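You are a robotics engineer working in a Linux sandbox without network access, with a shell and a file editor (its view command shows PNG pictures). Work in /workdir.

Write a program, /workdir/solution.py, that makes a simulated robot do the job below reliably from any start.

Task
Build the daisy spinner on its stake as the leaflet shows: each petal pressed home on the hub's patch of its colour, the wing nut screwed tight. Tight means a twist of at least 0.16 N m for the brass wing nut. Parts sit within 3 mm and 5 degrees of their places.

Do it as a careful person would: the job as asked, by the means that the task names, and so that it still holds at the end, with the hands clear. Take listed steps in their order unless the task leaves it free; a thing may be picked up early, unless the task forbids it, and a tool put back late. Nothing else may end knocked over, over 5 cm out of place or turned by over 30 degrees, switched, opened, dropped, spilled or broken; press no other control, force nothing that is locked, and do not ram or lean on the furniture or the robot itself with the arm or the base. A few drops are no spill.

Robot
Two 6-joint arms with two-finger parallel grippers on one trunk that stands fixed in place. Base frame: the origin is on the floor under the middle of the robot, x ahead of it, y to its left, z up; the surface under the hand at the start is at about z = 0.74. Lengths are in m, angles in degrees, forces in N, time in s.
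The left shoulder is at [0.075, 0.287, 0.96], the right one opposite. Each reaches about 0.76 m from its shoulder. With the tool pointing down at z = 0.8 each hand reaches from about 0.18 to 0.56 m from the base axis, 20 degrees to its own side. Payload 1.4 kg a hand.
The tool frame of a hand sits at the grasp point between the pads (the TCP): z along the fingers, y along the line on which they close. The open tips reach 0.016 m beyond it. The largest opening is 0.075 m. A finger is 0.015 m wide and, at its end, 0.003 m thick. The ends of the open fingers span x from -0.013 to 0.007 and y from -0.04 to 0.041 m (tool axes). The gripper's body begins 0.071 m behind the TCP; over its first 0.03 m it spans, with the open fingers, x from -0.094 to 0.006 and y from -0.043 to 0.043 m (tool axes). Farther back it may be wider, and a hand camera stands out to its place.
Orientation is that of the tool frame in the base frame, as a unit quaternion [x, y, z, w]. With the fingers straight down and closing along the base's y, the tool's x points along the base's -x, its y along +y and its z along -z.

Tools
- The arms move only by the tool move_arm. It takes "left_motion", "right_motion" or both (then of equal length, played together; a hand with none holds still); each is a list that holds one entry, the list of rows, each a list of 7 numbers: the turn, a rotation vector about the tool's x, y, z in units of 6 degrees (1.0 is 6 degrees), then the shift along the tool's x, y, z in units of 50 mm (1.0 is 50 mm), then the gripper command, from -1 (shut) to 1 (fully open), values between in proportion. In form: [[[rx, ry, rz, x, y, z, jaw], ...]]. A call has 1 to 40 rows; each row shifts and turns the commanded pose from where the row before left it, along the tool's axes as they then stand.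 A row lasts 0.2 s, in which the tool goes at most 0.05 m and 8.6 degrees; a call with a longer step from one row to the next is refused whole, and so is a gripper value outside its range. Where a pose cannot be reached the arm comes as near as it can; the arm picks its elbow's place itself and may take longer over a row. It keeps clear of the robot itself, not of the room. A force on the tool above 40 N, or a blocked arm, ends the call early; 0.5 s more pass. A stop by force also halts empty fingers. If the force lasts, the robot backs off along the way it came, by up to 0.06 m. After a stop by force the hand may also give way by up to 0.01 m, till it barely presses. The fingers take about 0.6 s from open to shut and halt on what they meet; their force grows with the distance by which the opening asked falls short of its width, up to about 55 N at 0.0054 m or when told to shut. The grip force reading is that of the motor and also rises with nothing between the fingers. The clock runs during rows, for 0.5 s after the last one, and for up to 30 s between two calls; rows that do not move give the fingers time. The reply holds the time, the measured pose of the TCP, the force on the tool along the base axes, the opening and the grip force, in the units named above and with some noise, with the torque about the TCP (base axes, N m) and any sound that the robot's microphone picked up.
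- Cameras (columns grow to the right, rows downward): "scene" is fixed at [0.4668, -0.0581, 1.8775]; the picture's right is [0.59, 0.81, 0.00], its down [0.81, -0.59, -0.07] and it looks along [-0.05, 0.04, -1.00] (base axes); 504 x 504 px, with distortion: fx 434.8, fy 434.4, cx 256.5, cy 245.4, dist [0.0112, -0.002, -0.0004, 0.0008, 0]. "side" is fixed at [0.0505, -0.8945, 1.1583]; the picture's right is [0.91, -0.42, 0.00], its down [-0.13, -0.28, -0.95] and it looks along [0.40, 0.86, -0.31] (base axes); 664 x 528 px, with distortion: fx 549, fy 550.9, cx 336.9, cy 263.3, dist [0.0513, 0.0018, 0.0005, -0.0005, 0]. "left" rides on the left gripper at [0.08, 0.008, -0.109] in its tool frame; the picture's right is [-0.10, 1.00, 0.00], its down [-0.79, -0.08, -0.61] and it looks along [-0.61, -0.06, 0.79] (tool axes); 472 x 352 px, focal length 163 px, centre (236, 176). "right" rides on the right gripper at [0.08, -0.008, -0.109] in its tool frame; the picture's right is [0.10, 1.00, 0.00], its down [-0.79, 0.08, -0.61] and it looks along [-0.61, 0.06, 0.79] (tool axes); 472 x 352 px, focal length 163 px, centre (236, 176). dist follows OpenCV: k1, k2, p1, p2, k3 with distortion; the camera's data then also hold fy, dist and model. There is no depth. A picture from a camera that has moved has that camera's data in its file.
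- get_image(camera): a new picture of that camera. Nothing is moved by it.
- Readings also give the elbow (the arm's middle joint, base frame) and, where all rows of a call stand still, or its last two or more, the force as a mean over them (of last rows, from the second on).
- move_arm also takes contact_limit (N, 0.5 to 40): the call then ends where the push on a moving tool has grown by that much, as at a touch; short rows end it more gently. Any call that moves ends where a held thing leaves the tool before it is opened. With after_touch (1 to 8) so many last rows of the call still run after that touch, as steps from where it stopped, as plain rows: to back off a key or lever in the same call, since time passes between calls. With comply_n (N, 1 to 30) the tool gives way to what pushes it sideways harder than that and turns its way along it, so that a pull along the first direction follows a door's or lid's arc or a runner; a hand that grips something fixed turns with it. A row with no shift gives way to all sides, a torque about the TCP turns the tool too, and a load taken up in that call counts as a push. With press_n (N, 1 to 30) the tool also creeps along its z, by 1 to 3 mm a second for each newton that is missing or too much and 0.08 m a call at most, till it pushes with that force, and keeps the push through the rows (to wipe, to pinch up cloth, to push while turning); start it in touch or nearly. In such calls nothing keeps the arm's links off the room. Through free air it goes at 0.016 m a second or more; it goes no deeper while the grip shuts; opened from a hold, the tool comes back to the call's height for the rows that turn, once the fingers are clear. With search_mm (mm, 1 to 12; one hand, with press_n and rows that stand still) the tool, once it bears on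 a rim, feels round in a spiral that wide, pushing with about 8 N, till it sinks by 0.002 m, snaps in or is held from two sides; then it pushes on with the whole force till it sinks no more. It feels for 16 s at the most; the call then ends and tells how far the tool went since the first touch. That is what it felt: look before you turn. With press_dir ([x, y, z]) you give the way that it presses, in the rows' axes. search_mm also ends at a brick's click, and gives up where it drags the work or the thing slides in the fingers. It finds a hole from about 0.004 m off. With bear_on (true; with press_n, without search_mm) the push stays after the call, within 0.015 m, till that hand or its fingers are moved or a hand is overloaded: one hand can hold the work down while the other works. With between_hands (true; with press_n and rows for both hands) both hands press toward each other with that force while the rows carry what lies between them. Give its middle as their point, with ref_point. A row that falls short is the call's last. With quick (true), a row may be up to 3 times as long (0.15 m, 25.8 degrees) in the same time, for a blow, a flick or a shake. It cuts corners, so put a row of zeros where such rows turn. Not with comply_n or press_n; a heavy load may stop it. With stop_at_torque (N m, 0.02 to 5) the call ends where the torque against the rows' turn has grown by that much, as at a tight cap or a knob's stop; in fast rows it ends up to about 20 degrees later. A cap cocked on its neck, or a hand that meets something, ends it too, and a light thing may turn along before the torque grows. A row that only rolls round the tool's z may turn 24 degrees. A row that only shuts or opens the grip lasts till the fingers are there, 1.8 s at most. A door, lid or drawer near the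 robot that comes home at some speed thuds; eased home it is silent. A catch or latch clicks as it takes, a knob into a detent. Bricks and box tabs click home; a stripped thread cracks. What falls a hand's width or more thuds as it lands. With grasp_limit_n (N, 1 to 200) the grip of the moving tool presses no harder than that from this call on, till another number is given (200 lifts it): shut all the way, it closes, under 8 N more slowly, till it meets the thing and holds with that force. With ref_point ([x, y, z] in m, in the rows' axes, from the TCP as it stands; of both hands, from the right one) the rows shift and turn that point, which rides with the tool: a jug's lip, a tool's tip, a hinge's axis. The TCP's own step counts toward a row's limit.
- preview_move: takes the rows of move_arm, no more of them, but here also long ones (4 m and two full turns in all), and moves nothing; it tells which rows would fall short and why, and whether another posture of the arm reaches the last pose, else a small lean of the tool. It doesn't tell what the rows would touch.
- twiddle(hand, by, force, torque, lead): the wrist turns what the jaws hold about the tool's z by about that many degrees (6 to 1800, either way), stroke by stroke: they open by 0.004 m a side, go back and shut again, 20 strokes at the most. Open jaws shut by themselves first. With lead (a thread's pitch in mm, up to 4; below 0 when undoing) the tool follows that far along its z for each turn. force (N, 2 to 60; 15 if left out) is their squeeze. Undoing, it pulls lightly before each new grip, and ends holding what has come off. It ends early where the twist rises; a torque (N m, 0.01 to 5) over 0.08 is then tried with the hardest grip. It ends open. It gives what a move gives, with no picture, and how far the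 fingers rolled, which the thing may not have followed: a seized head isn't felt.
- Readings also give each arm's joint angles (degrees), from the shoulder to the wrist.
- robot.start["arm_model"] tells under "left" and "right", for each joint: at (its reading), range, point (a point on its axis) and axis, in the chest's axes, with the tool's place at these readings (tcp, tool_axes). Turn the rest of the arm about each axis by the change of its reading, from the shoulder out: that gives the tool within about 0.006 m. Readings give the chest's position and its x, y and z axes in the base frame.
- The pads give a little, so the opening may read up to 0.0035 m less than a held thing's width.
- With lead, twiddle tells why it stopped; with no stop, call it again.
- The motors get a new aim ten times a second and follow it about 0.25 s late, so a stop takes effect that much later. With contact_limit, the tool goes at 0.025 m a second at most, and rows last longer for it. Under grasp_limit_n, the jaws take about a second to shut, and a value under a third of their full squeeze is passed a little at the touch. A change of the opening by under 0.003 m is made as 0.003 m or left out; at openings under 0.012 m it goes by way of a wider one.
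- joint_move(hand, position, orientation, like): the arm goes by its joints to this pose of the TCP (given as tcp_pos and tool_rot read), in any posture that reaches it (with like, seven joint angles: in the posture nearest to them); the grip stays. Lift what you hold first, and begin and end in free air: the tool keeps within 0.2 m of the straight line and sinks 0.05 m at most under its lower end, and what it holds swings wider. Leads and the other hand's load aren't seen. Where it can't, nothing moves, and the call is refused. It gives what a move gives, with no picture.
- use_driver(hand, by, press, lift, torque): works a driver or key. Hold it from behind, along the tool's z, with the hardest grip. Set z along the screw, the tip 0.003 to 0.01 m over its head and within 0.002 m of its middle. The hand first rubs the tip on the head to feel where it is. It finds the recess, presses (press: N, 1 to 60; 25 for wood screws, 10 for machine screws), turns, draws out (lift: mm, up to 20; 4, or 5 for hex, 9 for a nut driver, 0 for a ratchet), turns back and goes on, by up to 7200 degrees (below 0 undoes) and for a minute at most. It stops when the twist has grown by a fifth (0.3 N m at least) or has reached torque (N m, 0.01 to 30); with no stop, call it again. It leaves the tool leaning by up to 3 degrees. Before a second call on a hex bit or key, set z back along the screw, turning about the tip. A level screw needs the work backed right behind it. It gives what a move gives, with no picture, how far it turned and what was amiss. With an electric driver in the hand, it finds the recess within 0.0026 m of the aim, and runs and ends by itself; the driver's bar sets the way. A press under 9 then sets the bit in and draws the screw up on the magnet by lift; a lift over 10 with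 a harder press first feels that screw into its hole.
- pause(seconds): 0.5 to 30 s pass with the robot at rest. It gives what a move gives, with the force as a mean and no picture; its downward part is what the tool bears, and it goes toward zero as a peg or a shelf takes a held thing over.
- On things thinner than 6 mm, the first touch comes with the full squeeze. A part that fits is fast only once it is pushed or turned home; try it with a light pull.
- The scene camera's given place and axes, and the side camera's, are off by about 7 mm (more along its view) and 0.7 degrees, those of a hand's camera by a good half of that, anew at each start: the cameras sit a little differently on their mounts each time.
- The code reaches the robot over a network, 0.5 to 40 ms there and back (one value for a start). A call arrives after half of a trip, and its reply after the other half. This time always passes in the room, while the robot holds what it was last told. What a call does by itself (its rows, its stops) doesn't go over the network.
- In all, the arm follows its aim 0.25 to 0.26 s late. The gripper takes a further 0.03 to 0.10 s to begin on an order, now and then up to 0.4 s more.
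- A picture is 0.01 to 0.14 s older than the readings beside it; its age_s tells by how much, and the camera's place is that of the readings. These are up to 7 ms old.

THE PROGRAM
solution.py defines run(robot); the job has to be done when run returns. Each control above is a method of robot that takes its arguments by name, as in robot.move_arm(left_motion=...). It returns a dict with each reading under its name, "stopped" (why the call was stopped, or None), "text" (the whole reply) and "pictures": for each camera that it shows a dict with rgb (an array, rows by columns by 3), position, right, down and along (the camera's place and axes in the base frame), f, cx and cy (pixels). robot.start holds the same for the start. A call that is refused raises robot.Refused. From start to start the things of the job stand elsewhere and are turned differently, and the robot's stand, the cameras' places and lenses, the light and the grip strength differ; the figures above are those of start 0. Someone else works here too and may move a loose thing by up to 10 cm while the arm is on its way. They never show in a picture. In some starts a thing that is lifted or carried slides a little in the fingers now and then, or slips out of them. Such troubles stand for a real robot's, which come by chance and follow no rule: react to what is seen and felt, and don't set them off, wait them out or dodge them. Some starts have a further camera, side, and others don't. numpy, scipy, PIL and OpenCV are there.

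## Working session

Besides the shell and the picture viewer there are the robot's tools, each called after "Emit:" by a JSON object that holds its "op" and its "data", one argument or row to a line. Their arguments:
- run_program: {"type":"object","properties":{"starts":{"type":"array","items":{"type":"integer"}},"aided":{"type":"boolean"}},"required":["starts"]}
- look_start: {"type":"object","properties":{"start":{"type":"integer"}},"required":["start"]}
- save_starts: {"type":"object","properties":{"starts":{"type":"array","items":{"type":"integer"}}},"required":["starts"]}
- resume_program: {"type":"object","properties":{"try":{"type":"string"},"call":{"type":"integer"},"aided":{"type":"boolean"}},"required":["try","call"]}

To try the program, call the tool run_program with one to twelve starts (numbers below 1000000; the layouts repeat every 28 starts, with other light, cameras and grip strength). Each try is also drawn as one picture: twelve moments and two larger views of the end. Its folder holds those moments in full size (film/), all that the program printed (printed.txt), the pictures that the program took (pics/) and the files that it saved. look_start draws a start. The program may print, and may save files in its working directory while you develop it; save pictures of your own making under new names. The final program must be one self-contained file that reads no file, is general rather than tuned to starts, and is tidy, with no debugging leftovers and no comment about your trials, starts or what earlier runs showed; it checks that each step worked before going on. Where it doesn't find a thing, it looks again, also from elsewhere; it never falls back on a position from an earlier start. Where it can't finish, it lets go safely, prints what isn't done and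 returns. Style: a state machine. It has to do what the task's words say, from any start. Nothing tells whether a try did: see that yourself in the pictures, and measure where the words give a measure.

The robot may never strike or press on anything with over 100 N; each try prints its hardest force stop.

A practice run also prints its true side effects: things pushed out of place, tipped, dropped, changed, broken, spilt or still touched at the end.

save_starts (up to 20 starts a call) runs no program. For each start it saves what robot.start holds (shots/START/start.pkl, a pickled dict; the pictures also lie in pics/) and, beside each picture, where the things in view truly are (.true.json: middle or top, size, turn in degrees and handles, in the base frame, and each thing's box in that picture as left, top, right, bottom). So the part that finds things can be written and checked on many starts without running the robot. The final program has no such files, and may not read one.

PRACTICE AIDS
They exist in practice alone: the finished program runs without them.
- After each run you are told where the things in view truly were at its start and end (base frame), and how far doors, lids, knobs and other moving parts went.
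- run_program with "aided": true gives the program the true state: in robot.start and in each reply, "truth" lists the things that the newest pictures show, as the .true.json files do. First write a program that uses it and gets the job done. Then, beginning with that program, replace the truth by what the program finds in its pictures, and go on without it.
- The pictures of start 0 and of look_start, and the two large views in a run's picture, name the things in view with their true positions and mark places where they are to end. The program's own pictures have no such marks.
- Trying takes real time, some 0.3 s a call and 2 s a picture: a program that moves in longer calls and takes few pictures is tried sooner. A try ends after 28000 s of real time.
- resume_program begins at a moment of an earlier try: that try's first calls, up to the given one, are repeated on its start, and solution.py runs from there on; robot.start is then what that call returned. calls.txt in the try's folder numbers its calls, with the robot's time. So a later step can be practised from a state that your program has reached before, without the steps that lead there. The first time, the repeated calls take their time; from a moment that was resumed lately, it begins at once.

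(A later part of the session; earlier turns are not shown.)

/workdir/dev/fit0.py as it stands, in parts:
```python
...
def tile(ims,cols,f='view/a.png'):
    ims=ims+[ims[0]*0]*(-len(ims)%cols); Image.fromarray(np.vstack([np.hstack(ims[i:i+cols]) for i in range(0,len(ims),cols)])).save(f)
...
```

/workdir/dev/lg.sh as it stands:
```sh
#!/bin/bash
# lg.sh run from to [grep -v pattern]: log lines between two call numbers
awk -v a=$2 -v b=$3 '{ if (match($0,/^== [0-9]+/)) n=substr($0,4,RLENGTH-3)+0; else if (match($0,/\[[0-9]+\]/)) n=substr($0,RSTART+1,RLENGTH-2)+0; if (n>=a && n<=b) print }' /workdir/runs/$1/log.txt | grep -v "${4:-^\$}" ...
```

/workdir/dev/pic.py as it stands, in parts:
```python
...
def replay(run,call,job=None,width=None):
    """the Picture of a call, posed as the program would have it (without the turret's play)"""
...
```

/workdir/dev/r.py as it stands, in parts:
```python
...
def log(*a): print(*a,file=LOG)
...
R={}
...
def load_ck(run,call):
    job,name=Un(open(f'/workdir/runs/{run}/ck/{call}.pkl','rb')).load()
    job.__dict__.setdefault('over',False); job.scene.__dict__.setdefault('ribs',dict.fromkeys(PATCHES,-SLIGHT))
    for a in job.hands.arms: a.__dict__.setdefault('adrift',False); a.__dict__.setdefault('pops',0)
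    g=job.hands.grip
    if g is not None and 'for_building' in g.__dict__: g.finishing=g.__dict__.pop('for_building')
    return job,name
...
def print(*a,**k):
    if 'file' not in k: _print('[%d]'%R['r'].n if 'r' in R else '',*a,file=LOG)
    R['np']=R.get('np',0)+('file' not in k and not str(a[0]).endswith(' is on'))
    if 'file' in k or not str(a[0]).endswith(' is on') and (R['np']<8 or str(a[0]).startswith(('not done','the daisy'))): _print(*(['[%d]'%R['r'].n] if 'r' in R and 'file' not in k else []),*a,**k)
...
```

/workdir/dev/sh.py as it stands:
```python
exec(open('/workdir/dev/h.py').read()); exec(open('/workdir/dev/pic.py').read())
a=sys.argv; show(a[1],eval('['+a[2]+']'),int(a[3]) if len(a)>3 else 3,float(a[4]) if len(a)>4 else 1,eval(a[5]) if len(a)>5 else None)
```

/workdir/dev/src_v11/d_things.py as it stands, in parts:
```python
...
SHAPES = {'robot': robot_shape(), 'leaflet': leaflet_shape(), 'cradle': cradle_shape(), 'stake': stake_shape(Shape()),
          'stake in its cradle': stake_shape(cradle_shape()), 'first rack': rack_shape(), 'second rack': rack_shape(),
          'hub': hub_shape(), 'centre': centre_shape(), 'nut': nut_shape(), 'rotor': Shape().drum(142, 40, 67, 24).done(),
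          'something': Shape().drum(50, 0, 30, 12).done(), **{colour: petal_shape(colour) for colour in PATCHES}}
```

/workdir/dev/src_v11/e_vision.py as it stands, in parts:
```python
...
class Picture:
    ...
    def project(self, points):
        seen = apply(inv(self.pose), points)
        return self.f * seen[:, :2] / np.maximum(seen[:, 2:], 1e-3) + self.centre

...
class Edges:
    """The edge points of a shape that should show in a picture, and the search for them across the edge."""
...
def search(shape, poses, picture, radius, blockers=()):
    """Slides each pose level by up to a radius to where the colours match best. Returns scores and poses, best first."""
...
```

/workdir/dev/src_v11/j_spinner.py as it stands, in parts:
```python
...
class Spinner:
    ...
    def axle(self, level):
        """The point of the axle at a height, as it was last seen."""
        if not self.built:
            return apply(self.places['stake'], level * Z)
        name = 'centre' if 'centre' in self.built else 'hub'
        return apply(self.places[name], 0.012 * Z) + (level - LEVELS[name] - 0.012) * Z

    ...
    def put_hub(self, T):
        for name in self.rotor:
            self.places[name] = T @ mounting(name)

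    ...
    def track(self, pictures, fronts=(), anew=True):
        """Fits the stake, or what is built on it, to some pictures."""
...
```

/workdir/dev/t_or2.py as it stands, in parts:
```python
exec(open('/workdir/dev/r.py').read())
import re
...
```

Emit:
{"op": "run_program", "data": {
  "starts": [219,220,221,222,223,224,225,226,227,228],
  "aided": true
}}

```text
start 219: the program ran to its end; ended at 1118 s after 763 calls; force stops 0; side effects: none; picture: runs/069_start219/film.png
truly, at the start (base frame, m): spinner hub middle [0.325, 0.209, 0.752], turned -96.0 degrees; daisy centre middle [0.24, -0.143, 0.748], turned -134.0 degrees; red petal middle [0.549, -0.188, 0.756], turned -79.0 degrees; orange petal middle [0.464, 0.365, 0.771], turned 29.0 degrees; yellow petal middle [0.228, -0.059, 0.748], turned 57.0 degrees; green petal middle [0.271, 0.414, 0.748], turned -107.0 degrees; blue petal middle [0.542, -0.039, 0.748], turned -80.0 degrees; purple petal middle [0.501, 0.186, 0.748], turned 73.0 degrees; brass wing nut middle [0.356, -0.019, 0.748], turned -11.0 degrees; spinner stake middle [0.357, 0.1, 0.787], turned -90.0 degrees; right petal rack middle [0.455, -0.136, 0.754], turned -83.0 degrees; left petal rack middle [0.4, 0.358, 0.754], turned 89.0 degrees; daisy spinner leaflet middle [0.733, 0.106, 0.873], turned -87.0 degrees
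truly, at the end (base frame, m): spinner hub middle [0.473, 0.1, 0.788], turned -4.0 degrees; daisy centre middle [0.473, 0.1, 0.808], turned -88.0 degrees; red petal middle [0.551, 0.093, 0.795], turned -5.0 degrees; orange petal middle [0.519, 0.162, 0.794], turned -6.0 degrees; yellow petal middle [0.438, 0.169, 0.795], turned -4.0 degrees; green petal middle [0.395, 0.106, 0.796], turned -5.0 degrees; blue petal middle [0.428, 0.037, 0.796], turned -5.0 degrees; purple petal middle [0.508, 0.031, 0.795], turned -4.0 degrees; brass wing nut middle [0.473, 0.1, 0.83], turned 15.0 degrees; left petal rack middle [0.4, 0.358, 0.754], turned 89.0 degrees
[762] the daisy spinner is built
y -1/1/0/0 o -1/-3/-1/-2 r 0/-2/0/-1 p -1/1/0/0 b -1/-2/1/-1 g 0/-1/1/-1 nutz 0
cpu 100 mem 346

start 220: the program ran to its end; ended at 1133 s after 814 calls; force stops 0; side effects: none; picture: runs/069_start220/film.png
truly, at the start (base frame, m): spinner hub middle [0.208, 0.193, 0.752], turned 86.0 degrees; daisy centre middle [0.238, 0.326, 0.748], turned 61.0 degrees; red petal middle [0.353, -0.003, 0.748], turned 134.0 degrees; orange petal middle [0.531, 0.205, 0.748], turned 174.0 degrees; yellow petal middle [0.543, -0.108, 0.748], turned 0.0 degrees; green petal middle [0.361, 0.376, 0.771], turned -96.0 degrees; blue petal middle [0.206, -0.08, 0.748], turned -2.0 degrees; purple petal middle [0.472, 0.45, 0.751], turned 120.0 degrees; brass wing nut middle [0.364, 0.15, 0.748], turned 166.0 degrees; right petal rack middle [0.4, -0.13, 0.754], turned -90.0 degrees; spinner stake middle [0.308, 0.1, 0.787], turned -90.0 degrees; left petal rack middle [0.421, 0.361, 0.754], turned 84.0 degrees
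truly, at the end (base frame, m): spinner hub middle [0.424, 0.1, 0.788], turned 4.0 degrees; daisy centre middle [0.424, 0.1, 0.808], turned -86.0 degrees; red petal middle [0.502, 0.105, 0.796], turned 4.0 degrees; orange petal middle [0.458, 0.169, 0.795], turned 5.0 degrees; yellow petal middle [0.38, 0.163, 0.795], turned 3.0 degrees; green petal middle [0.346, 0.094, 0.795], turned 4.0 degrees; blue petal middle [0.388, 0.031, 0.795], turned 3.0 degrees; purple petal middle [0.468, 0.036, 0.795], turned 3.0 degrees; brass wing nut middle [0.424, 0.1, 0.83], turned -90.0 degrees; left petal rack middle [0.421, 0.361, 0.754], turned 84.0 degrees
[134] take: the hub is not where it was
[813] the daisy spinner is built
y -1/1/0/-1 o -1/-0/0/1 r 0/-0/1/0 p -0/1/0/-1 b -0/-2/0/-1 g 0/1/0/0 nutz 0
cpu 102 mem 340

start 221: the program ran to its end; ended at 1059 s after 746 calls; force stops 0; side effects: none; picture: runs/069_start221/film.png
truly, at the start (base frame, m): spinner hub middle [0.585, 0.184, 0.752], turned 132.0 degrees; daisy centre middle [0.243, 0.173, 0.748], turned -29.0 degrees; red petal middle [0.46, 0.004, 0.748], turned -34.0 degrees; orange petal middle [0.588, 0.37, 0.748], turned 0.0 degrees; yellow petal middle [0.354, -0.154, 0.749], turned -167.0 degrees; green petal middle [0.267, 0.325, 0.748], turned -5.0 degrees; blue petal middle [0.603, -0.164, 0.752], turned 177.0 degrees; purple petal middle [0.314, 0.226, 0.748], turned -12.0 degrees; brass wing nut middle [0.24, -0.073, 0.748], turned -82.0 degrees; spinner stake middle [0.357, 0.1, 0.787], turned -90.0 degrees; right petal rack middle [0.481, -0.17, 0.754], turned -82.0 degrees; left petal rack middle [0.45, 0.33, 0.754], turned 90.0 degrees
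truly, at the end (base frame, m): spinner hub middle [0.476, 0.1, 0.788], turned -4.0 degrees; daisy centre middle [0.475, 0.1, 0.808], turned 17.0 degrees; red petal middle [0.553, 0.096, 0.795], turned -3.0 degrees; orange petal middle [0.519, 0.164, 0.795], turned -3.0 degrees; yellow petal middle [0.44, 0.168, 0.795], turned -3.0 degrees; green petal middle [0.398, 0.106, 0.796], turned -5.0 degrees; blue petal middle [0.432, 0.036, 0.795], turned -3.0 degrees; purple petal middle [0.511, 0.031, 0.795], turned -3.0 degrees; brass wing nut middle [0.475, 0.1, 0.83], turned 120.0 degrees; left petal rack middle [0.45, 0.33, 0.754], turned 90.0 degrees
[745] the daisy spinner is built
y -1/3/0/1 o -1/0/0/1 r -1/1/0/1 p -1/1/0/1 b -0/-1/0/1 g 0/-1/1/-1 nutz 0
cpu 110 mem 350

start 222: the program ran to its end; ended at 1653 s after 1144 calls; force stops 0; side effects: ds stake tipped; ds petal yellow is still touched; ds petal green is still touched; picture: runs/069_start222/film.png
truly, at the start (base frame, m): spinner hub middle [0.334, 0.346, 0.752], turned -122.0 degrees; daisy centre middle [0.637, -0.005, 0.748], turned -140.0 degrees; red petal middle [0.443, -0.116, 0.751], turned 131.0 degrees; orange petal middle [0.608, -0.076, 0.748], turned -100.0 degrees; yellow petal middle [0.309, -0.053, 0.748], turned -38.0 degrees; green petal middle [0.46, 0.272, 0.756], turned -80.0 degrees; blue petal middle [0.612, -0.251, 0.752], turned 153.0 degrees; purple petal middle [0.62, 0.347, 0.748], turned 74.0 degrees; brass wing nut middle [0.352, -0.204, 0.748], turned 52.0 degrees; right petal rack middle [0.488, -0.215, 0.754], turned -92.0 degrees; spinner stake middle [0.407, 0.05, 0.787], turned -90.0 degrees; left petal rack middle [0.546, 0.235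, 0.754], turned 109.0 degrees
truly, at the end (base frame, m): spinner hub middle [0.204, -0.031, 0.769], turned -59.0 degrees; daisy centre middle [0.183, -0.045, 0.769], turned 128.0 degrees; red petal middle [0.238, -0.102, 0.764], turned -59.0 degrees; orange petal middle [0.223, -0.071, 0.833], turned -59.0 degrees; yellow petal middle [0.184, -0.004, 0.839], turned -59.0 degrees; green petal middle [0.158, 0.032, 0.774], turned -59.0 degrees; blue petal middle [0.172, 0.002, 0.707], turned -59.0 degrees; purple petal middle [0.212, -0.067, 0.701], turned -59.0 degrees; brass wing nut middle [0.164, -0.057, 0.77], turned 123.0 degrees
[831] build_on_axle: the nut did not find the thread
[993] search: the nut was not found
[1023] decide: there is no way to get hold of the nut
[1032] decide: there is no way to get hold of the nut
[1041] decide: there is no way to get hold of the nut
[1050] decide: there is no way to get hold of the nut
[1059] decide: there is no way to get hold of the nut
[1143] not done: not built in are nut
y -64/31/63/0 o -60/-40/57/0 r 0/-7/-12/0 p -50/24/-75/0 b -47/-34/-69/0 g -0/7/-2/0 nutz -60
cpu 203 mem 347

start 223: the program ran to its end; ended at 1215 s after 850 calls; force stops 0; side effects: none; picture: runs/069_start223/film.png
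truly, at the start (base frame, m): spinner hub middle [0.334, 0.145, 0.752], turned -159.0 degrees; daisy centre middle [0.629, -0.021, 0.748], turned -15.0 degrees; red petal middle [0.53, -0.303, 0.756], turned 81.0 degrees; orange petal middle [0.617, 0.267, 0.748], turned 36.0 degrees; yellow petal middle [0.395, -0.125, 0.748], turned -32.0 degrees; green petal middle [0.341, 0.257, 0.751], turned 19.0 degrees; blue petal middle [0.651, -0.107, 0.748], turned -1.0 degrees; purple petal middle [0.456, 0.152, 0.748], turned 3.0 degrees; brass wing nut middle [0.313, -0.246, 0.748], turned -106.0 degrees; left petal rack middle [0.461, 0.319, 0.754], turned 110.0 degrees; right petal rack middle [0.528, -0.222, 0.754], turned -83.0 degrees; spinner stake middle [0.407, 0.05, 0.787], turned -90.0 degrees
truly, at the end (base frame, m): spinner hub middle [0.522, 0.049, 0.788], turned 7.0 degrees; daisy centre middle [0.522, 0.05, 0.808], turned 137.0 degrees; red petal middle [0.6, 0.059, 0.795], turned 7.0 degrees; orange petal middle [0.554, 0.12, 0.796], turned 6.0 degrees; yellow petal middle [0.475, 0.111, 0.796], turned 7.0 degrees; green petal middle [0.445, 0.039, 0.795], turned 8.0 degrees; blue petal middle [0.492, -0.022, 0.795], turned 8.0 degrees; purple petal middle [0.569, -0.012, 0.794], turned 7.0 degrees; brass wing nut middle [0.522, 0.05, 0.83], turned 180.0 degrees; left petal rack middle [0.461, 0.319, 0.754], turned 110.0 degrees
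[849] the daisy spinner is built
y -0/0/1/0 o -0/-2/1/-1 r 1/0/0/0 p -1/1/-1/0 b -1/0/0/1 g -0/1/0/1 nutz 0
cpu 107 mem 348

start 224: the program ran to its end; ended at 1363 s after 971 calls; force stops 0; side effects: none; picture: runs/069_start224/film.png
truly, at the start (base frame, m): spinner hub middle [0.299, 0.151, 0.752], turned -141.0 degrees; daisy centre middle [0.432, -0.106, 0.748], turned 140.0 degrees; red petal middle [0.607, -0.091, 0.748], turned 127.0 degrees; orange petal middle [0.548, 0.244, 0.771], turned 25.0 degrees; yellow petal middle [0.332, -0.228, 0.748], turned 65.0 degrees; green petal middle [0.604, 0.093, 0.748], turned 137.0 degrees; blue petal middle [0.646, -0.324, 0.748], turned 137.0 degrees; purple petal middle [0.483, 0.25, 0.771], turned 145.0 degrees; brass wing nut middle [0.469, 0.051, 0.748], turned 112.0 degrees; right petal rack middle [0.517, -0.266, 0.754], turned -87.0 degrees; spinner stake middle [0.408, 0.0, 0.787], turned -90.0 degrees; left petal rack middle [0.484, 0.242, 0.754], turned 85.0 degrees
truly, at the end (base frame, m): spinner hub middle [0.522, 0.0, 0.788], turned -2.0 degrees; daisy centre middle [0.522, 0.0, 0.808], turned -132.0 degrees; red petal middle [0.6, -0.004, 0.795], turned -3.0 degrees; orange petal middle [0.565, 0.065, 0.795], turned -3.0 degrees; yellow petal middle [0.486, 0.068, 0.795], turned -3.0 degrees; green petal middle [0.444, 0.003, 0.795], turned -2.0 degrees; blue petal middle [0.48, -0.064, 0.795], turned -3.0 degrees; purple petal middle [0.558, -0.068, 0.795], turned -4.0 degrees; brass wing nut middle [0.522, 0.0, 0.83], turned -164.0 degrees
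[641] build_petal: the left arm was stopped in row 9 (left hand): the held thing left the tool; the commanded pose is now the measured one
[970] the daisy spinner is built
y -1/-0/0/-1 o -0/-2/0/-1 r 0/-1/0/-1 p -1/-0/0/-2 b -1/-2/0/-1 g 0/-0/0/0 nutz 0
cpu 116 mem 347

start 225: the program ran to its end; ended at 1423 s after 961 calls; force stops 0; side effects: none; picture: runs/069_start225/film.png
truly, at the start (base frame, m): spinner hub middle [0.305, 0.17, 0.752], turned -129.0 degrees; daisy centre middle [0.557, -0.079, 0.748], turned 40.0 degrees; red petal middle [0.498, -0.153, 0.749], turned -162.0 degrees; orange petal middle [0.428, 0.317, 0.771], turned 30.0 degrees; yellow petal middle [0.267, -0.277, 0.748], turned -82.0 degrees; green petal middle [0.224, 0.346, 0.748], turned 52.0 degrees; blue petal middle [0.381, -0.054, 0.748], turned 83.0 degrees; purple petal middle [0.427, 0.143, 0.748], turned -10.0 degrees; brass wing nut middle [0.28, -0.118, 0.748], turned -73.0 degrees; left petal rack middle [0.365, 0.309, 0.754], turned 90.0 degrees; right petal rack middle [0.427, -0.229, 0.754], turned -99.0 degrees; spinner stake middle [0.358, 0.05, 0.787], turned -90.0 degrees
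truly, at the end (base frame, m): spinner hub middle [0.473, 0.05, 0.788], turned 4.0 degrees; daisy centre middle [0.473, 0.05, 0.808], turned 0.0 degrees; red petal middle [0.55, 0.055, 0.795], turned 4.0 degrees; orange petal middle [0.508, 0.118, 0.795], turned 4.0 degrees; yellow petal middle [0.428, 0.113, 0.795], turned 4.0 degrees; green petal middle [0.395, 0.045, 0.795], turned 4.0 degrees; blue petal middle [0.436, -0.019, 0.795], turned 3.0 degrees; purple petal middle [0.516, -0.014, 0.795], turned 3.0 degrees; brass wing nut middle [0.473, 0.05, 0.83], turned 150.0 degrees; left petal rack middle [0.366, 0.309, 0.754], turned 90.0 degrees
[95] carry: the left arm was stopped in row 8 (left hand): the held thing left the tool; the commanded pose is now the measured one
[460] turn_hub: the fingertips did not get down between the patches
[560] take: the fingers did not get down beside the blue
[750] carry: the right arm was stopped in row 5 (right hand): the held thing left the tool; the commanded pose is now the measured one
[751] recover: the right arm was stopped in row 1 (right hand): the held thing left the tool; the commanded pose is now the measured one
[782] take: the fingers missed the nut
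[960] the daisy spinner is built
y -1/2/0/0 o -2/-2/0/0 r -1/-0/0/0 p -1/-0/0/-1 b 0/-3/0/-1 g 0/-0/0/0 nutz 0
cpu 162 mem 350

start 226: the program ran to its end; ended at 1168 s after 827 calls; force stops 0; side effects: none; picture: runs/069_start226/film.png
truly, at the start (base frame, m): spinner hub middle [0.283, 0.261, 0.752], turned -97.0 degrees; daisy centre middle [0.36, -0.097, 0.748], turned 41.0 degrees; red petal middle [0.551, -0.08, 0.748], turned -178.0 degrees; orange petal middle [0.573, 0.091, 0.748], turned 158.0 degrees; yellow petal middle [0.475, -0.341, 0.748], turned 99.0 degrees; green petal middle [0.26, 0.118, 0.748], turned 41.0 degrees; blue petal middle [0.45, 0.092, 0.749], turned 20.0 degrees; purple petal middle [0.553, 0.295, 0.76], turned -167.0 degrees; brass wing nut middle [0.276, -0.18, 0.748], turned -81.0 degrees; right petal rack middle [0.521, -0.236, 0.754], turned -92.0 degrees; spinner stake middle [0.358, 0.0, 0.787], turned -90.0 degrees; left petal rack middle [0.531, 0.252, 0.754], turned 90.0 degrees
truly, at the end (base frame, m): spinner hub middle [0.474, 0.0, 0.788], turned 7.0 degrees; daisy centre middle [0.474, 0.0, 0.808], turned 32.0 degrees; red petal middle [0.551, 0.01, 0.795], turned 7.0 degrees; orange petal middle [0.505, 0.071, 0.795], turned 8.0 degrees; yellow petal middle [0.426, 0.061, 0.795], turned 8.0 degrees; green petal middle [0.396, -0.008, 0.795], turned 6.0 degrees; blue petal middle [0.442, -0.07, 0.795], turned 6.0 degrees; purple petal middle [0.521, -0.061, 0.795], turned 6.0 degrees; brass wing nut middle [0.474, 0.0, 0.83], turned -75.0 degrees
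[646] take: the right arm was stopped in row 6 (right hand): the held thing left the tool; the commanded pose is now the measured one
[826] the daisy spinner is built
y -0/2/0/1 o -1/-1/0/1 r -0/1/0/0 p -1/1/0/-1 b -1/-2/0/-1 g 0/-2/0/-1 nutz 0
cpu 105 mem 350

start 227: the program ran to its end; ended at 1065 s after 761 calls; force stops 0; side effects: none; picture: runs/069_start227/film.png
truly, at the start (base frame, m): spinner hub middle [0.441, 0.007, 0.752], turned -6.0 degrees; daisy centre middle [0.484, 0.207, 0.748], turned 176.0 degrees; red petal middle [0.422, -0.208, 0.768], turned -80.0 degrees; orange petal middle [0.29, 0.371, 0.748], turned 132.0 degrees; yellow petal middle [0.262, 0.017, 0.748], turned -173.0 degrees; green petal middle [0.589, 0.344, 0.748], turned -103.0 degrees; blue petal middle [0.257, -0.156, 0.748], turned -34.0 degrees; purple petal middle [0.361, 0.21, 0.748], turned 89.0 degrees; brass wing nut middle [0.215, 0.171, 0.748], turned 179.0 degrees; right petal rack middle [0.478, -0.159, 0.754], turned -55.0 degrees; left petal rack middle [0.472, 0.346, 0.754], turned 85.0 degrees; spinner stake middle [0.358, 0.1, 0.787], turned -90.0 degrees
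truly, at the end (base frame, m): spinner hub middle [0.475, 0.1, 0.788], turned 6.0 degrees; daisy centre middle [0.474, 0.1, 0.808], turned 86.0 degrees; red petal middle [0.552, 0.109, 0.795], turned 7.0 degrees; orange petal middle [0.507, 0.17, 0.795], turned 6.0 degrees; yellow petal middle [0.428, 0.162, 0.795], turned 5.0 degrees; green petal middle [0.397, 0.092, 0.795], turned 5.0 degrees; blue petal middle [0.443, 0.029, 0.795], turned 7.0 degrees; purple petal middle [0.521, 0.038, 0.795], turned 6.0 degrees; brass wing nut middle [0.474, 0.1, 0.83], turned 164.0 degrees; left petal rack middle [0.472, 0.346, 0.754], turned 85.0 degrees
[760] the daisy spinner is built
y -0/2/0/-1 o -1/-1/0/0 r -0/1/0/1 p -1/1/0/0 b -0/-0/0/1 g 0/-0/0/-1 nutz 0
cpu 105 mem 350

start 228: the program ran to its end; ended at 1618 s after 1115 calls; force stops 0; side effects: none; picture: runs/069_start228/film.png
truly, at the start (base frame, m): spinner hub middle [0.521, 0.204, 0.752], turned 99.0 degrees; daisy centre middle [0.621, 0.105, 0.748], turned 5.0 degrees; red petal middle [0.416, -0.342, 0.758], turned 171.0 degrees; orange petal middle [0.729, -0.022, 0.748], turned 137.0 degrees; yellow petal middle [0.291, -0.197, 0.748], turned 121.0 degrees; green petal middle [0.369, -0.001, 0.748], turned -84.0 degrees; blue petal middle [0.552, -0.192, 0.748], turned -8.0 degrees; purple petal middle [0.665, 0.119, 0.748], turned 3.0 degrees; brass wing nut middle [0.414, 0.167, 0.748], turned -14.0 degrees; right petal rack middle [0.403, -0.269, 0.754], turned -129.0 degrees; spinner stake middle [0.465, 0.03, 0.787], turned -135.0 degrees; daisy spinner leaflet middle [0.699, -0.323, 0.873], turned -133.0 degrees
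truly, at the end (base frame, m): spinner hub middle [0.539, -0.044, 0.788], turned -41.0 degrees; daisy centre middle [0.539, -0.044, 0.808], turned -8.0 degrees; red petal middle [0.598, -0.096, 0.795], turned -41.0 degrees; orange petal middle [0.612, -0.02, 0.795], turned -40.0 degrees; yellow petal middle [0.551, 0.032, 0.795], turned -40.0 degrees; green petal middle [0.48, 0.007, 0.795], turned -41.0 degrees; blue petal middle [0.466, -0.068, 0.795], turned -41.0 degrees; purple petal middle [0.526, -0.12, 0.795], turned -40.0 degrees; brass wing nut middle [0.539, -0.045, 0.83], turned -2.0 degrees; clay pot middle [0.382, -0.707, 0.777], turned -135.0 degrees; right petal rack middle [0.403, -0.269, 0.754], turned -129.0 degrees
[362] build_petal: the left arm was stopped in row 4 (left hand): the arm was blocked; the commanded pose is now the measured one
[523] take: the fingers missed the purple
[739] build_petal: the left arm was stopped in row 3 (left hand): the arm was blocked; the commanded pose is now the measured one
[810] carry: the right arm was stopped in row 5 (right hand): the held thing left the tool; the commanded pose is now the measured one
[1114] the daisy spinner is built
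y -1/3/0/1 o -1/-1/0/1 r 1/-1/0/0 p -1/2/0/1 b -1/-1/0/0 g -0/0/0/0 nutz 0
cpu 194 mem 345
```

```bash
cd /workdir && W=170 dev/lg.sh 069_start222 735 860 "settle\|down miss"; awk '$1>=755 && $1<=850 {printf "%s ",$1}' runs/069_start222/ck/pics.txt
```

```text
 [737] update nut -> 0.8576 [176.2 0. 0. 378.8 -94.4 740. ]
 [737] update second rack -> 0.7795 [-91.6 0. 0. 472.1 -205.1 740. ]
== 737 t938 cpu103 decide nut right
 [737] best_take [176.2 0. 0. 378.8 -94.4 740. ] False -> (1.808,left,G(p-24 [-1. 0. 5.] o31),[176.2 0. 0. 378.8 -94.4 740. ]) 
== 737 t938 cpu103 take nut right
 [742] sight nut [176.2 0. 0. 378.8 -94.4 740. ] -> [176.7 -2.5 0. 377.9 -94.9 741.2] 
 [744] sight nut [176.7 -2.5 0. 377.9 -94.9 741.2] -> [176.5 -0.5 0.2 378.3 -94.8 740.6] 
 [746] sight nut [176.5 -0.5 0.2 378.3 -94.8 740.6] -> [176.5 -2.9 0.3 377.1 -94.5 741.2] 
 [747] grip 0 30 -> None w16.1
 [749] check_hold -> 0.6647 chg [-0.5 1. -0.1 -1.6 -0.1 0.9] plan [-0.5 1. -0.1 -0.2 -0.1 -0.3] w16.1
== 749 t958 cpu104 carry nut left
 [749] best_put left G(p-23 [-1. 0. 6.] o31) False -> ([149.9 0. 0. 506.6 60.4 825.2],None) 
== 749 t958 cpu104 build_on_axle nut left
 [752] check_hold -> 0.661 chg [-0.1 -4.1 -0.1 0.8 0.1 0.6] plan [-0.5 -3.1 -0.1 0.6 -0.1 0.2] w16.1
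 [755] check_hold -> 0.6986 chg [0.2 -0.7 -0.1 0.5 0. 0.3] plan [-0.3 -3.8 -0.2 1.1 -0. 0.5] w16.1
 [755] track -> 0.5657 [-6.8 3.4 0.4 507.3 59.4 773.4]
 [762] hop 0.094 0.0797 (0,5.5) -> 0.0856 
 [766] hop 0.094 0.0797 -> 0.09317 
 [771] hop 0.094 0.0797 -> 0.08663 
 [777] hop 0.094 0.0797 -> 0.09277 
 [782] hop 0.094 0.0797 -> 0.09235 
 [786] hop 0.094 0.0797 -> 0.09315 
 [791] hop 0.094 0.0797 -> 0.0919 
 [797] hop 0.094 0.0797 -> 0.09271 
 [802] hop 0.094 0.0797 -> 0.09041 
 [808] hop 0.094 0.0797 -> 0.09203 
 [813] hop 0.094 0.0797 -> 0.08565 
 [819] hop 0.094 0.0797 -> 0.08582 
 [825] hop 0.094 0.0797 -> 0.08568 
 [831] hop 0.094 0.0797 -> 0.08601 
[831] build_on_axle: the nut did not find the thread
== 831 t1043 cpu105 recover nut left
== 833 t1047 cpu105 carry nut aside left
 [833] best_put left G(p-28 [-1. -0. 5.] o31) True -> ([90. 0. 0. 299. -5. 740.],[90. 0. 0. 299. -5. 740.]) 
 [836] check_hold -> 0.4769 chg [-2.8 -10.9 -4.6 -1.9 0.3 -0.6] plan [-3. -14.7 -4.9 -0.8 0.3 -0.2] w15.9
== 836 t1057 cpu112 carry nut aside left
 [836] best_put left G(p-39 [2. -0. 5.] o31) True -> ([90. 0. -10. 299. -5. 741.5],[90. 0. 0. 299. -5. 740.]) 
 [839] check_hold -> 0.4933 chg [-2.6 1.7 0.5 -0.4 0.3 0.8] plan [-5.5 -12.9 -4.7 -1.4 0.7 0.4] w15.6
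 [839] bare -> False 
== 839 t1066 cpu119 carry nut aside left
 [839] best_put left G(p-37 [2. -1. 4.] o31) True -> ([180. 0. -10. 397. -95. 741.5],[180. 0. 0. 397. -95. 740.]) 
 [842] check_hold -> 0.3611 chg [-2.7 -3. -3.1 -0.1 0.4 0.3] plan [-8. -15.9 -7.9 -1.5 1.1 0.7] w15.4
 [842] bare -> False 
== 842 t1078 cpu125 carry nut aside left
 [842] best_put left G(p-40 [2. -2. 4.] o31) True -> ([90. 0. -10. 293. 1. 741.5],[90. 0. 0. 293. 1. 740.]) 
 [845] check_hold -> 0.4554 chg [2.5 -2. 1.7 0.6 0.2 -1.2] plan [-5.9 -17.9 -5.7 -0.6 1.1 -0.3] w15.4
 [845] bare -> True 
 ! [848] stopped in row 1 (left hand): the arm was blocked (hand on something outside); the commanded pose is now the measured one None []
 [849] grip 0.025 -> None w25.5
== 850 t1102 cpu132 search nut aside left
 [853] update first rack -> 0.8043 [110. 0. 0. 529.6 242.9 740. ]
 [853] update second rack -> 0.6211 [-93.4 0. 0. 478.4 -208. 740. ]
 [853] update nut -> 0.5801 [86.5 0. 0. 348.9 -42.2 740. ]
== 853 t1109 cpu133 choose nut aside None
== 853 t1109 cpu133 study nut None
 [859] update nut -> 0.4181 [68.1 23. 90. 375.1 125.7 750.3]
== 859 t1118 cpu134 choose nut right
== 859 t1118 cpu134 study nut right
755 836 839 842 845 
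```

```bash
cd /workdir && W=100 dev/lg.sh 069_start222 755 833 "x^" | tr '\n' ';' | sed 's/miss //g; s/hop 0.094 0.0797/HOP/g'; echo; W=120 dev/lg.sh 069_start222 560 730 "x^" | grep -E "track|is on|SEAT" | tail -8; python3 dev/sh.py 069_start222 752,755,836,839 2 1.7
```

```text
 [755] check_hold -> 0.6986 chg [0.2 -0.7 -0.1 0.5 0. 0.3] plan [-0.3 -3.8 -0.2 1.1 -0. 0.5] w16.1; [755] track -> 0.5657 [-6.8 3.4 0.4 507.3 59.4 773.4]; [761] settle x4 [1.5 -0.5 1.8] F[-2. 1. -2.]; [762] down [4.2 -1.4 5.9] F[0. 0. 1.]; [762] HOP (0,5.5) -> 0.0856 ; [763] down [0.5 0.2 -5.2] F[-0. -0. -1.]; [765] settle x2 [0.4 -0.3 0.5] F[-1. 1. -0.]; [766] down [3.1 -1.6 13.5] F[0. 1. 5.]; [766] HOP -> 0.09317 ; [770] settle x4 [-1.6 2. -0.8] F[-2. -0. -0.]; [771] down [-2.9 0.6 6.9] F[-0. 1. 5.]; [771] HOP -> 0.08663 ; [772] down [-1.4 0.2 -3.7] F[0. -0. -1.]; [776] settle x4 [1.1 -1. 1.2] F[1. -1. -1.]; [777] down [3.8 -0.8 13.1] F[-0. 0. 6.]; [777] HOP -> 0.09277 ; [781] settle x4 [-0.2 0.7 -1.3] F[-1. 1. -0.]; [782] down [2.1 -1.4 12.7] F[-1. 2. 5.]; [782] HOP -> 0.09235 ; [785] settle x3 [0.3 0.1 -0.2] F[2. -1. 0.]; [786] down [4. -2.3 13.5] F[-0. 0. 5.]; [786] HOP -> 0.09315 ; [790] settle x4 [-0.1 -1. 0.3] F[-0. 1. -1.]; [791] down [1.7 -0.1 12.2] F[-1. -0. 7.]; [791] HOP -> 0.0919 ; [792] down [0.7 0.2 -1.6] F[1. 0. -1.]; [796] settle x4 [-0.3 -0.6 -0. ] F[-0. 0. 0.]; [797] down [2.7 -0.4 13. ] F[-0. -0. 8.]; [797] HOP -> 0.09271 ; [801] settle x4 [-2.6 0.8 -2.8] F[-3. 1. -1.]; [802] down [1.1 1.3 10.7] F[-1. 1. 5.]; [802] HOP -> 0.09041 ; [803] down [-1.5 0.9 -1.7] F[0. 0. -0.]; [807] settle x4 [-0. 1.5 0.2] F[-2. 1. 0.]; [808] down [3.4 -1.4 12.4] F[-1. 0. 5.]; [808] HOP -> 0.09203 ; [812] settle x4 [0.8 0.4 -0.3] F[1. -1. 0.]; [813] down [-0.6 -1. 6. ] F[1. 0. 4.]; [813] HOP ->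 0.08565 ; [814] down [-4.8 -0.1 -7.5] F[-1. -0. -3.]; [818] settle x4 [-2.2 0.7 -3.7] F[3. -1. -2.]; [819] down [-2.1 1.3 6.1] F[-0. -0. 1.]; [819] HOP -> 0.08582 ; [820] down [-1.3 0.5 -6.6] F[-0. -0. -4.]; [824] settle x4 [-0.5 -0.5 -0.8] F[0. -1. -3.]; [825] down [-0.5 -0.4 6. ] F[-0. -1. 1.]; [825] HOP -> 0.08568 ; [826] down [0.1 -0.2 -3.7] F[-1. -2. -4.]; [830] settle x4 [-0.9 0.8 -1.7] F[-0. 1. -4.]; [831] down [-1. 1.2 6.3] F[0. 0. 2.]; [831] HOP -> 0.08601 ;[831] build_on_axle: the nut did not find the thread;== 831 t1043 cpu105 recover nut left;== 833 t1047 cpu105 carry nut aside left; [833] best_put left G(p-28 [-1. -0. 5.] o31) True -> ([90. 0. 0. 299. -5. 740.],[90. 0. 0. 299. -5.;
 [650] track -> 0.7415 [-7.5 1. -0.3 505.3 62. 776.5]
 [653] track -> 0.6942 [-8. 0. -0.5 503.9 62. 776.4]
[659] the green is on
 SEAT green [1.8 -0.5 1. -0.6 0.2 0.2]
 [663] track -> 0.7057 [-7.3 0.2 -0.1 504.6 61.6 777.3]
 [689] track -> 0.56 [-7.8 -0. 0.1 507.3 59.8 776.7]
[703] the centre is on
 [706] track -> 0.8 [-7. 0. -0. 506.6 60.4 777.5]
```

View /workdir/view/a.png

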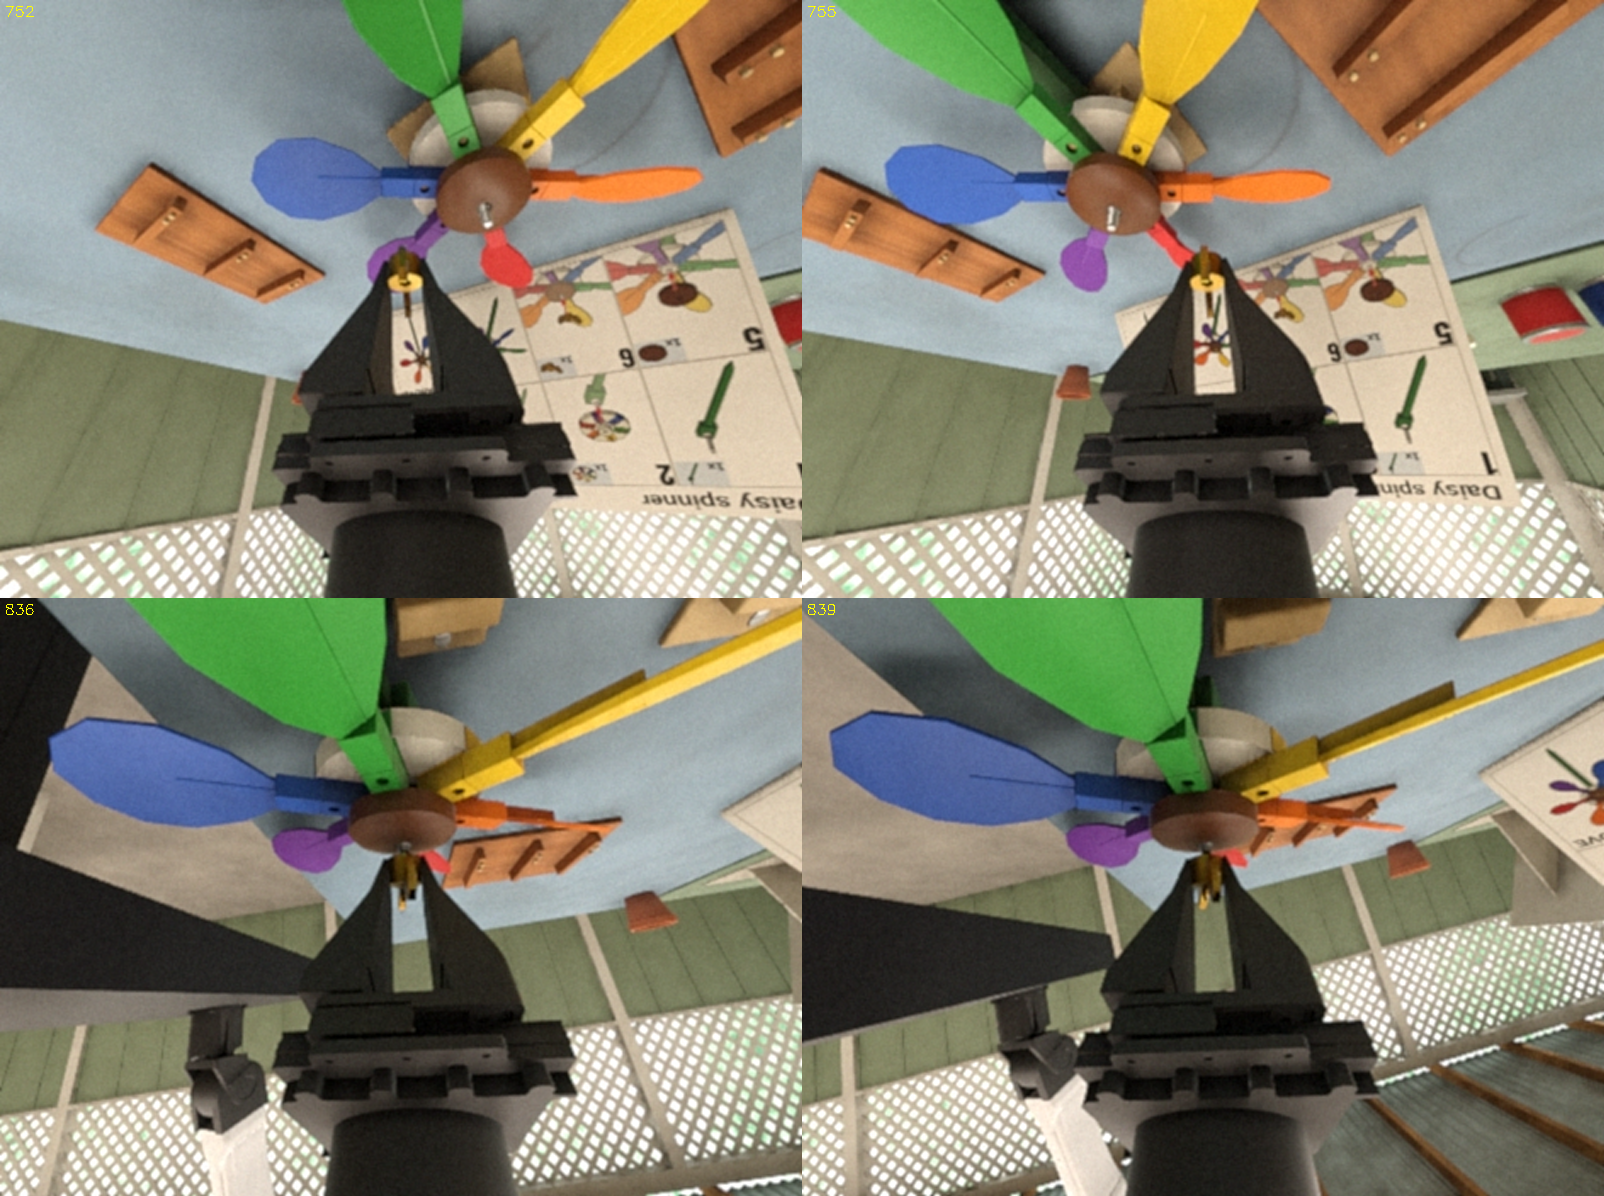

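```bash
cd /workdir && python3 - <<'EOF'
import re,glob
for f in sorted(glob.glob('runs/0[56]*_start*/log.txt')):
    L=open(f).read().split('\n'); cur=None; tr=None; prev=None
    for i,l in enumerate(L):
        m=re.search(r'track.*-> ([\d.]+) \[(.*?)\]',l)
        if m: prev=tr; tr=(float(m[1]),[float(x) for x in m[2].split()])
        m=re.search(r'hop 0.094 0.0797 (\(0,5.5\))? *-> ([\d.]+)',l)
        if m:
            F=re.search(r'F\[(.*?)\]',L[i-1])[1].split()[2].strip('.')
            if m[1]:
                if cur: print(*cur)
                cur=[f.split('/')[1].replace('_start','/'),'s%.2f t%.0f z%.0f(%.0f)'%(tr[0],(tr[1][1]**2+tr[1][2]**2)**.5,tr[1][5]-776,prev[1][5]-776)]
            cur.append('%.0f'%(float(m[2])*1000))
    if cur: print(*cur)
EOF
cat > dev/t_222.py <<'EOF'
exec(open('/workdir/dev/r.py').read())
class FR: Refused=KeyError
R['r']=FR
run='069_start222'
job,name=load_ck(run,749); h=job.hands; arm=h.arm; sp=job.spinner
pics=[replay(run,c,job) for c in (752,755)]
for p in pics: p.blockers.append((SHAPES['nut'],inv(arm.mount)@h.held))
H0=job.scene.places['hub'].copy(); print(ypr(H0).round(1))
ims=[]
for anew in (True,False):
  for P in (pics,pics[:1],pics[1:]):
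    sp.put_hub(H0); s=sp.track(P,anew=anew); print(anew,len(P),s,ypr(job.scene.places['hub']).round(1),(sp.axle(0.089)*1000).round(1))
    if len(P)==2:
      for p in pics:
        im=np.clip(p.rgb,0,255).astype(np.uint8).copy(); c=p.project(sp.axle(0.07)[None])[0].astype(int); x0,y0=c-(42,38)
        im=cv2.resize(im[y0:y0+76,x0:x0+84],None,fx=5,fy=5,interpolation=cv2.INTER_CUBIC)
        for u in Edges(SHAPES['centre'],job.scene.places['centre'],p).pixels: cv2.circle(im,tuple(((u-(x0,y0)+0.5)*5).astype(int)),1,(0,255,0),-1)
        for u in p.project(np.array([sp.axle(z) for z in (.076,.089)])): cv2.circle(im,tuple(((u-(x0,y0)+0.5)*5).astype(int)),2,(255,0,0),-1)
        ims.append(im)
tile(ims,4)
EOF
python3 dev/t_222.py; grep -n "centre\|stake" src/d_things.py
```

```text
050/16 s0.74 t0 z1(2) 89 84
050/17 s0.83 t1 z3(2) 86 80
050/19 s0.79 t1 z1(2) 87 82
050/21 s0.86 t1 z-0(1) 88 82
050/22 s0.87 t1 z0(1) 88 87 87 83
050/23 s0.74 t0 z1(2) 87 82
050/24 s0.81 t1 z0(1) 87 82
050/25 s0.80 t1 z1(1) 88 88 88 88 82
050/27 s0.78 t1 z1(2) 88 83
060/102 s0.91 t2 z0(2) 88 83
060/110 s0.71 t1 z1(2) 89 89 89 89 89 89 88 88 88 88 88 88 88 88
060/110 s0.69 t1 z2(1) 88 82
060/116 s0.74 t1 z2(4) 89 89 87 88 88 88 83
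060/86 s0.87 t0 z0(1) 89 83
060/88 s0.53 t2 z-1(1) 91 90 88 90 84
060/91 s0.84 t1 z-0(2) 86 81
060/92 s0.71 t0 z1(1) 86 83
060/93 s0.79 t1 z3(3) 86 84 86 83 84 85 84 86 84 80
060/95 s0.90 t1 z-1(2) 88 83
060/98 s0.74 t2 z2(2) 87 83
064/57 s0.67 t1 z0(2) 89 84
064/59 s0.79 t1 z-1(-1) 88 83
064/62 s0.75 t1 z0(2) 91 90 85
064/66 s0.88 t1 z-0(2) 89 83
064/68 s0.76 t1 z2(2) 87 82
064/69 s0.80 t1 z1(2) 90 90 85
064/71 s0.72 t1 z4(3) 86 85 84 80
064/74 s0.73 t1 z1(0) 88 82
064/76 s0.81 t1 z1(3) 88 83
064/82 s0.61 t0 z0(2) 92 92 92 92 92 92 91 90 91 91 89 90 91 91
064/82 s0.63 t2 z1(0) 87 83
068/200 s0.73 t1 z1(1) 87 82
068/210 s0.72 t1 z2(2) 87 83
068/211 s0.68 t1 z3(2) 87 81
068/212 s0.86 t1 z-0(2) 88 88 88 82
068/213 s0.68 t8 z5(2) 87 85 84 84
068/214 s0.78 t1 z0(0) 89 83
068/215 s0.78 t1 z1(2) 87 82
068/216 s0.76 t1 z0(2) 89 84
068/217 s0.89 t1 z1(2) 88 84
068/218 s0.79 t0 z2(1) 89 89 84
069/219 s0.83 t1 z1(2) 89 83
069/220 s0.81 t1 z-1(1) 89 83
069/221 s0.79 t1 z1(1) 89 89 83
069/222 s0.57 t3 z-3(2) 86 93 87 93 92 93 92 93 90 92 86 86 86 86
069/223 s0.79 t1 z1(1) 87 84
069/224 s0.66 t1 z2(2) 88 82
069/225 s0.74 t0 z2(2) 88 82
069/226 s0.90 t1 z0(1) 89 88 89 84
069/227 s0.77 t1 z2(1) 88 88 82
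069/228 s0.79 t1 z1(2) 89 87 83
[ -7.    0.   -0.  506.6  60.4 777.5]
True 2 0.5670445076858911 [ -6.8   3.4   0.4 507.3  59.5 773.4] [509.4  59.  826.3]
True 1 0.7590505384139874 [ -7.2  -0.1  -0.3 507.6  59.1 777.3] [507.6  59.4 830.3]
True 1 0.7491966249376892 [ -7.1   1.1  -0.2 506.   60.9 774.3] [506.7  60.9 827.3]
False 2 0.5373647946312147 [ -7.1  -0.1  -0.4 507.7  59.2 777.2] [507.7  59.4 830.2]
False 1 0.7594374657955244 [ -7.1  -0.1  -0.2 507.4  59.2 777.6] [507.4  59.4 830.6]
False 1 0.7308833480863398 [ -6.9   0.6   0.4 505.8  62.3 775.9] [506.1  62.  828.9]
54:    """The origin is on the table under the axle's place, and the stake's shaft lies along -x."""
63:def stake_shape(shape):
64:    """Adds the stake to a shape. The origin is on the table under the axle, and the shaft lies along -x."""
106:def centre_shape():
124:SHAPES = {'robot': robot_shape(), 'leaflet': leaflet_shape(), 'cradle': cradle_shape(), 'stake': stake_shape(Shape()),
125:          'stake in its cradle': stake_shape(cradle_shape()), 'first rack': rack_shape(), 'second rack': rack_shape(),
126:          'hub': hub_shape(), 'centre': centre_shape(), 'nut': nut_shape(), 'rotor': Shape().drum(142, 40, 67, 24).done(),
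```

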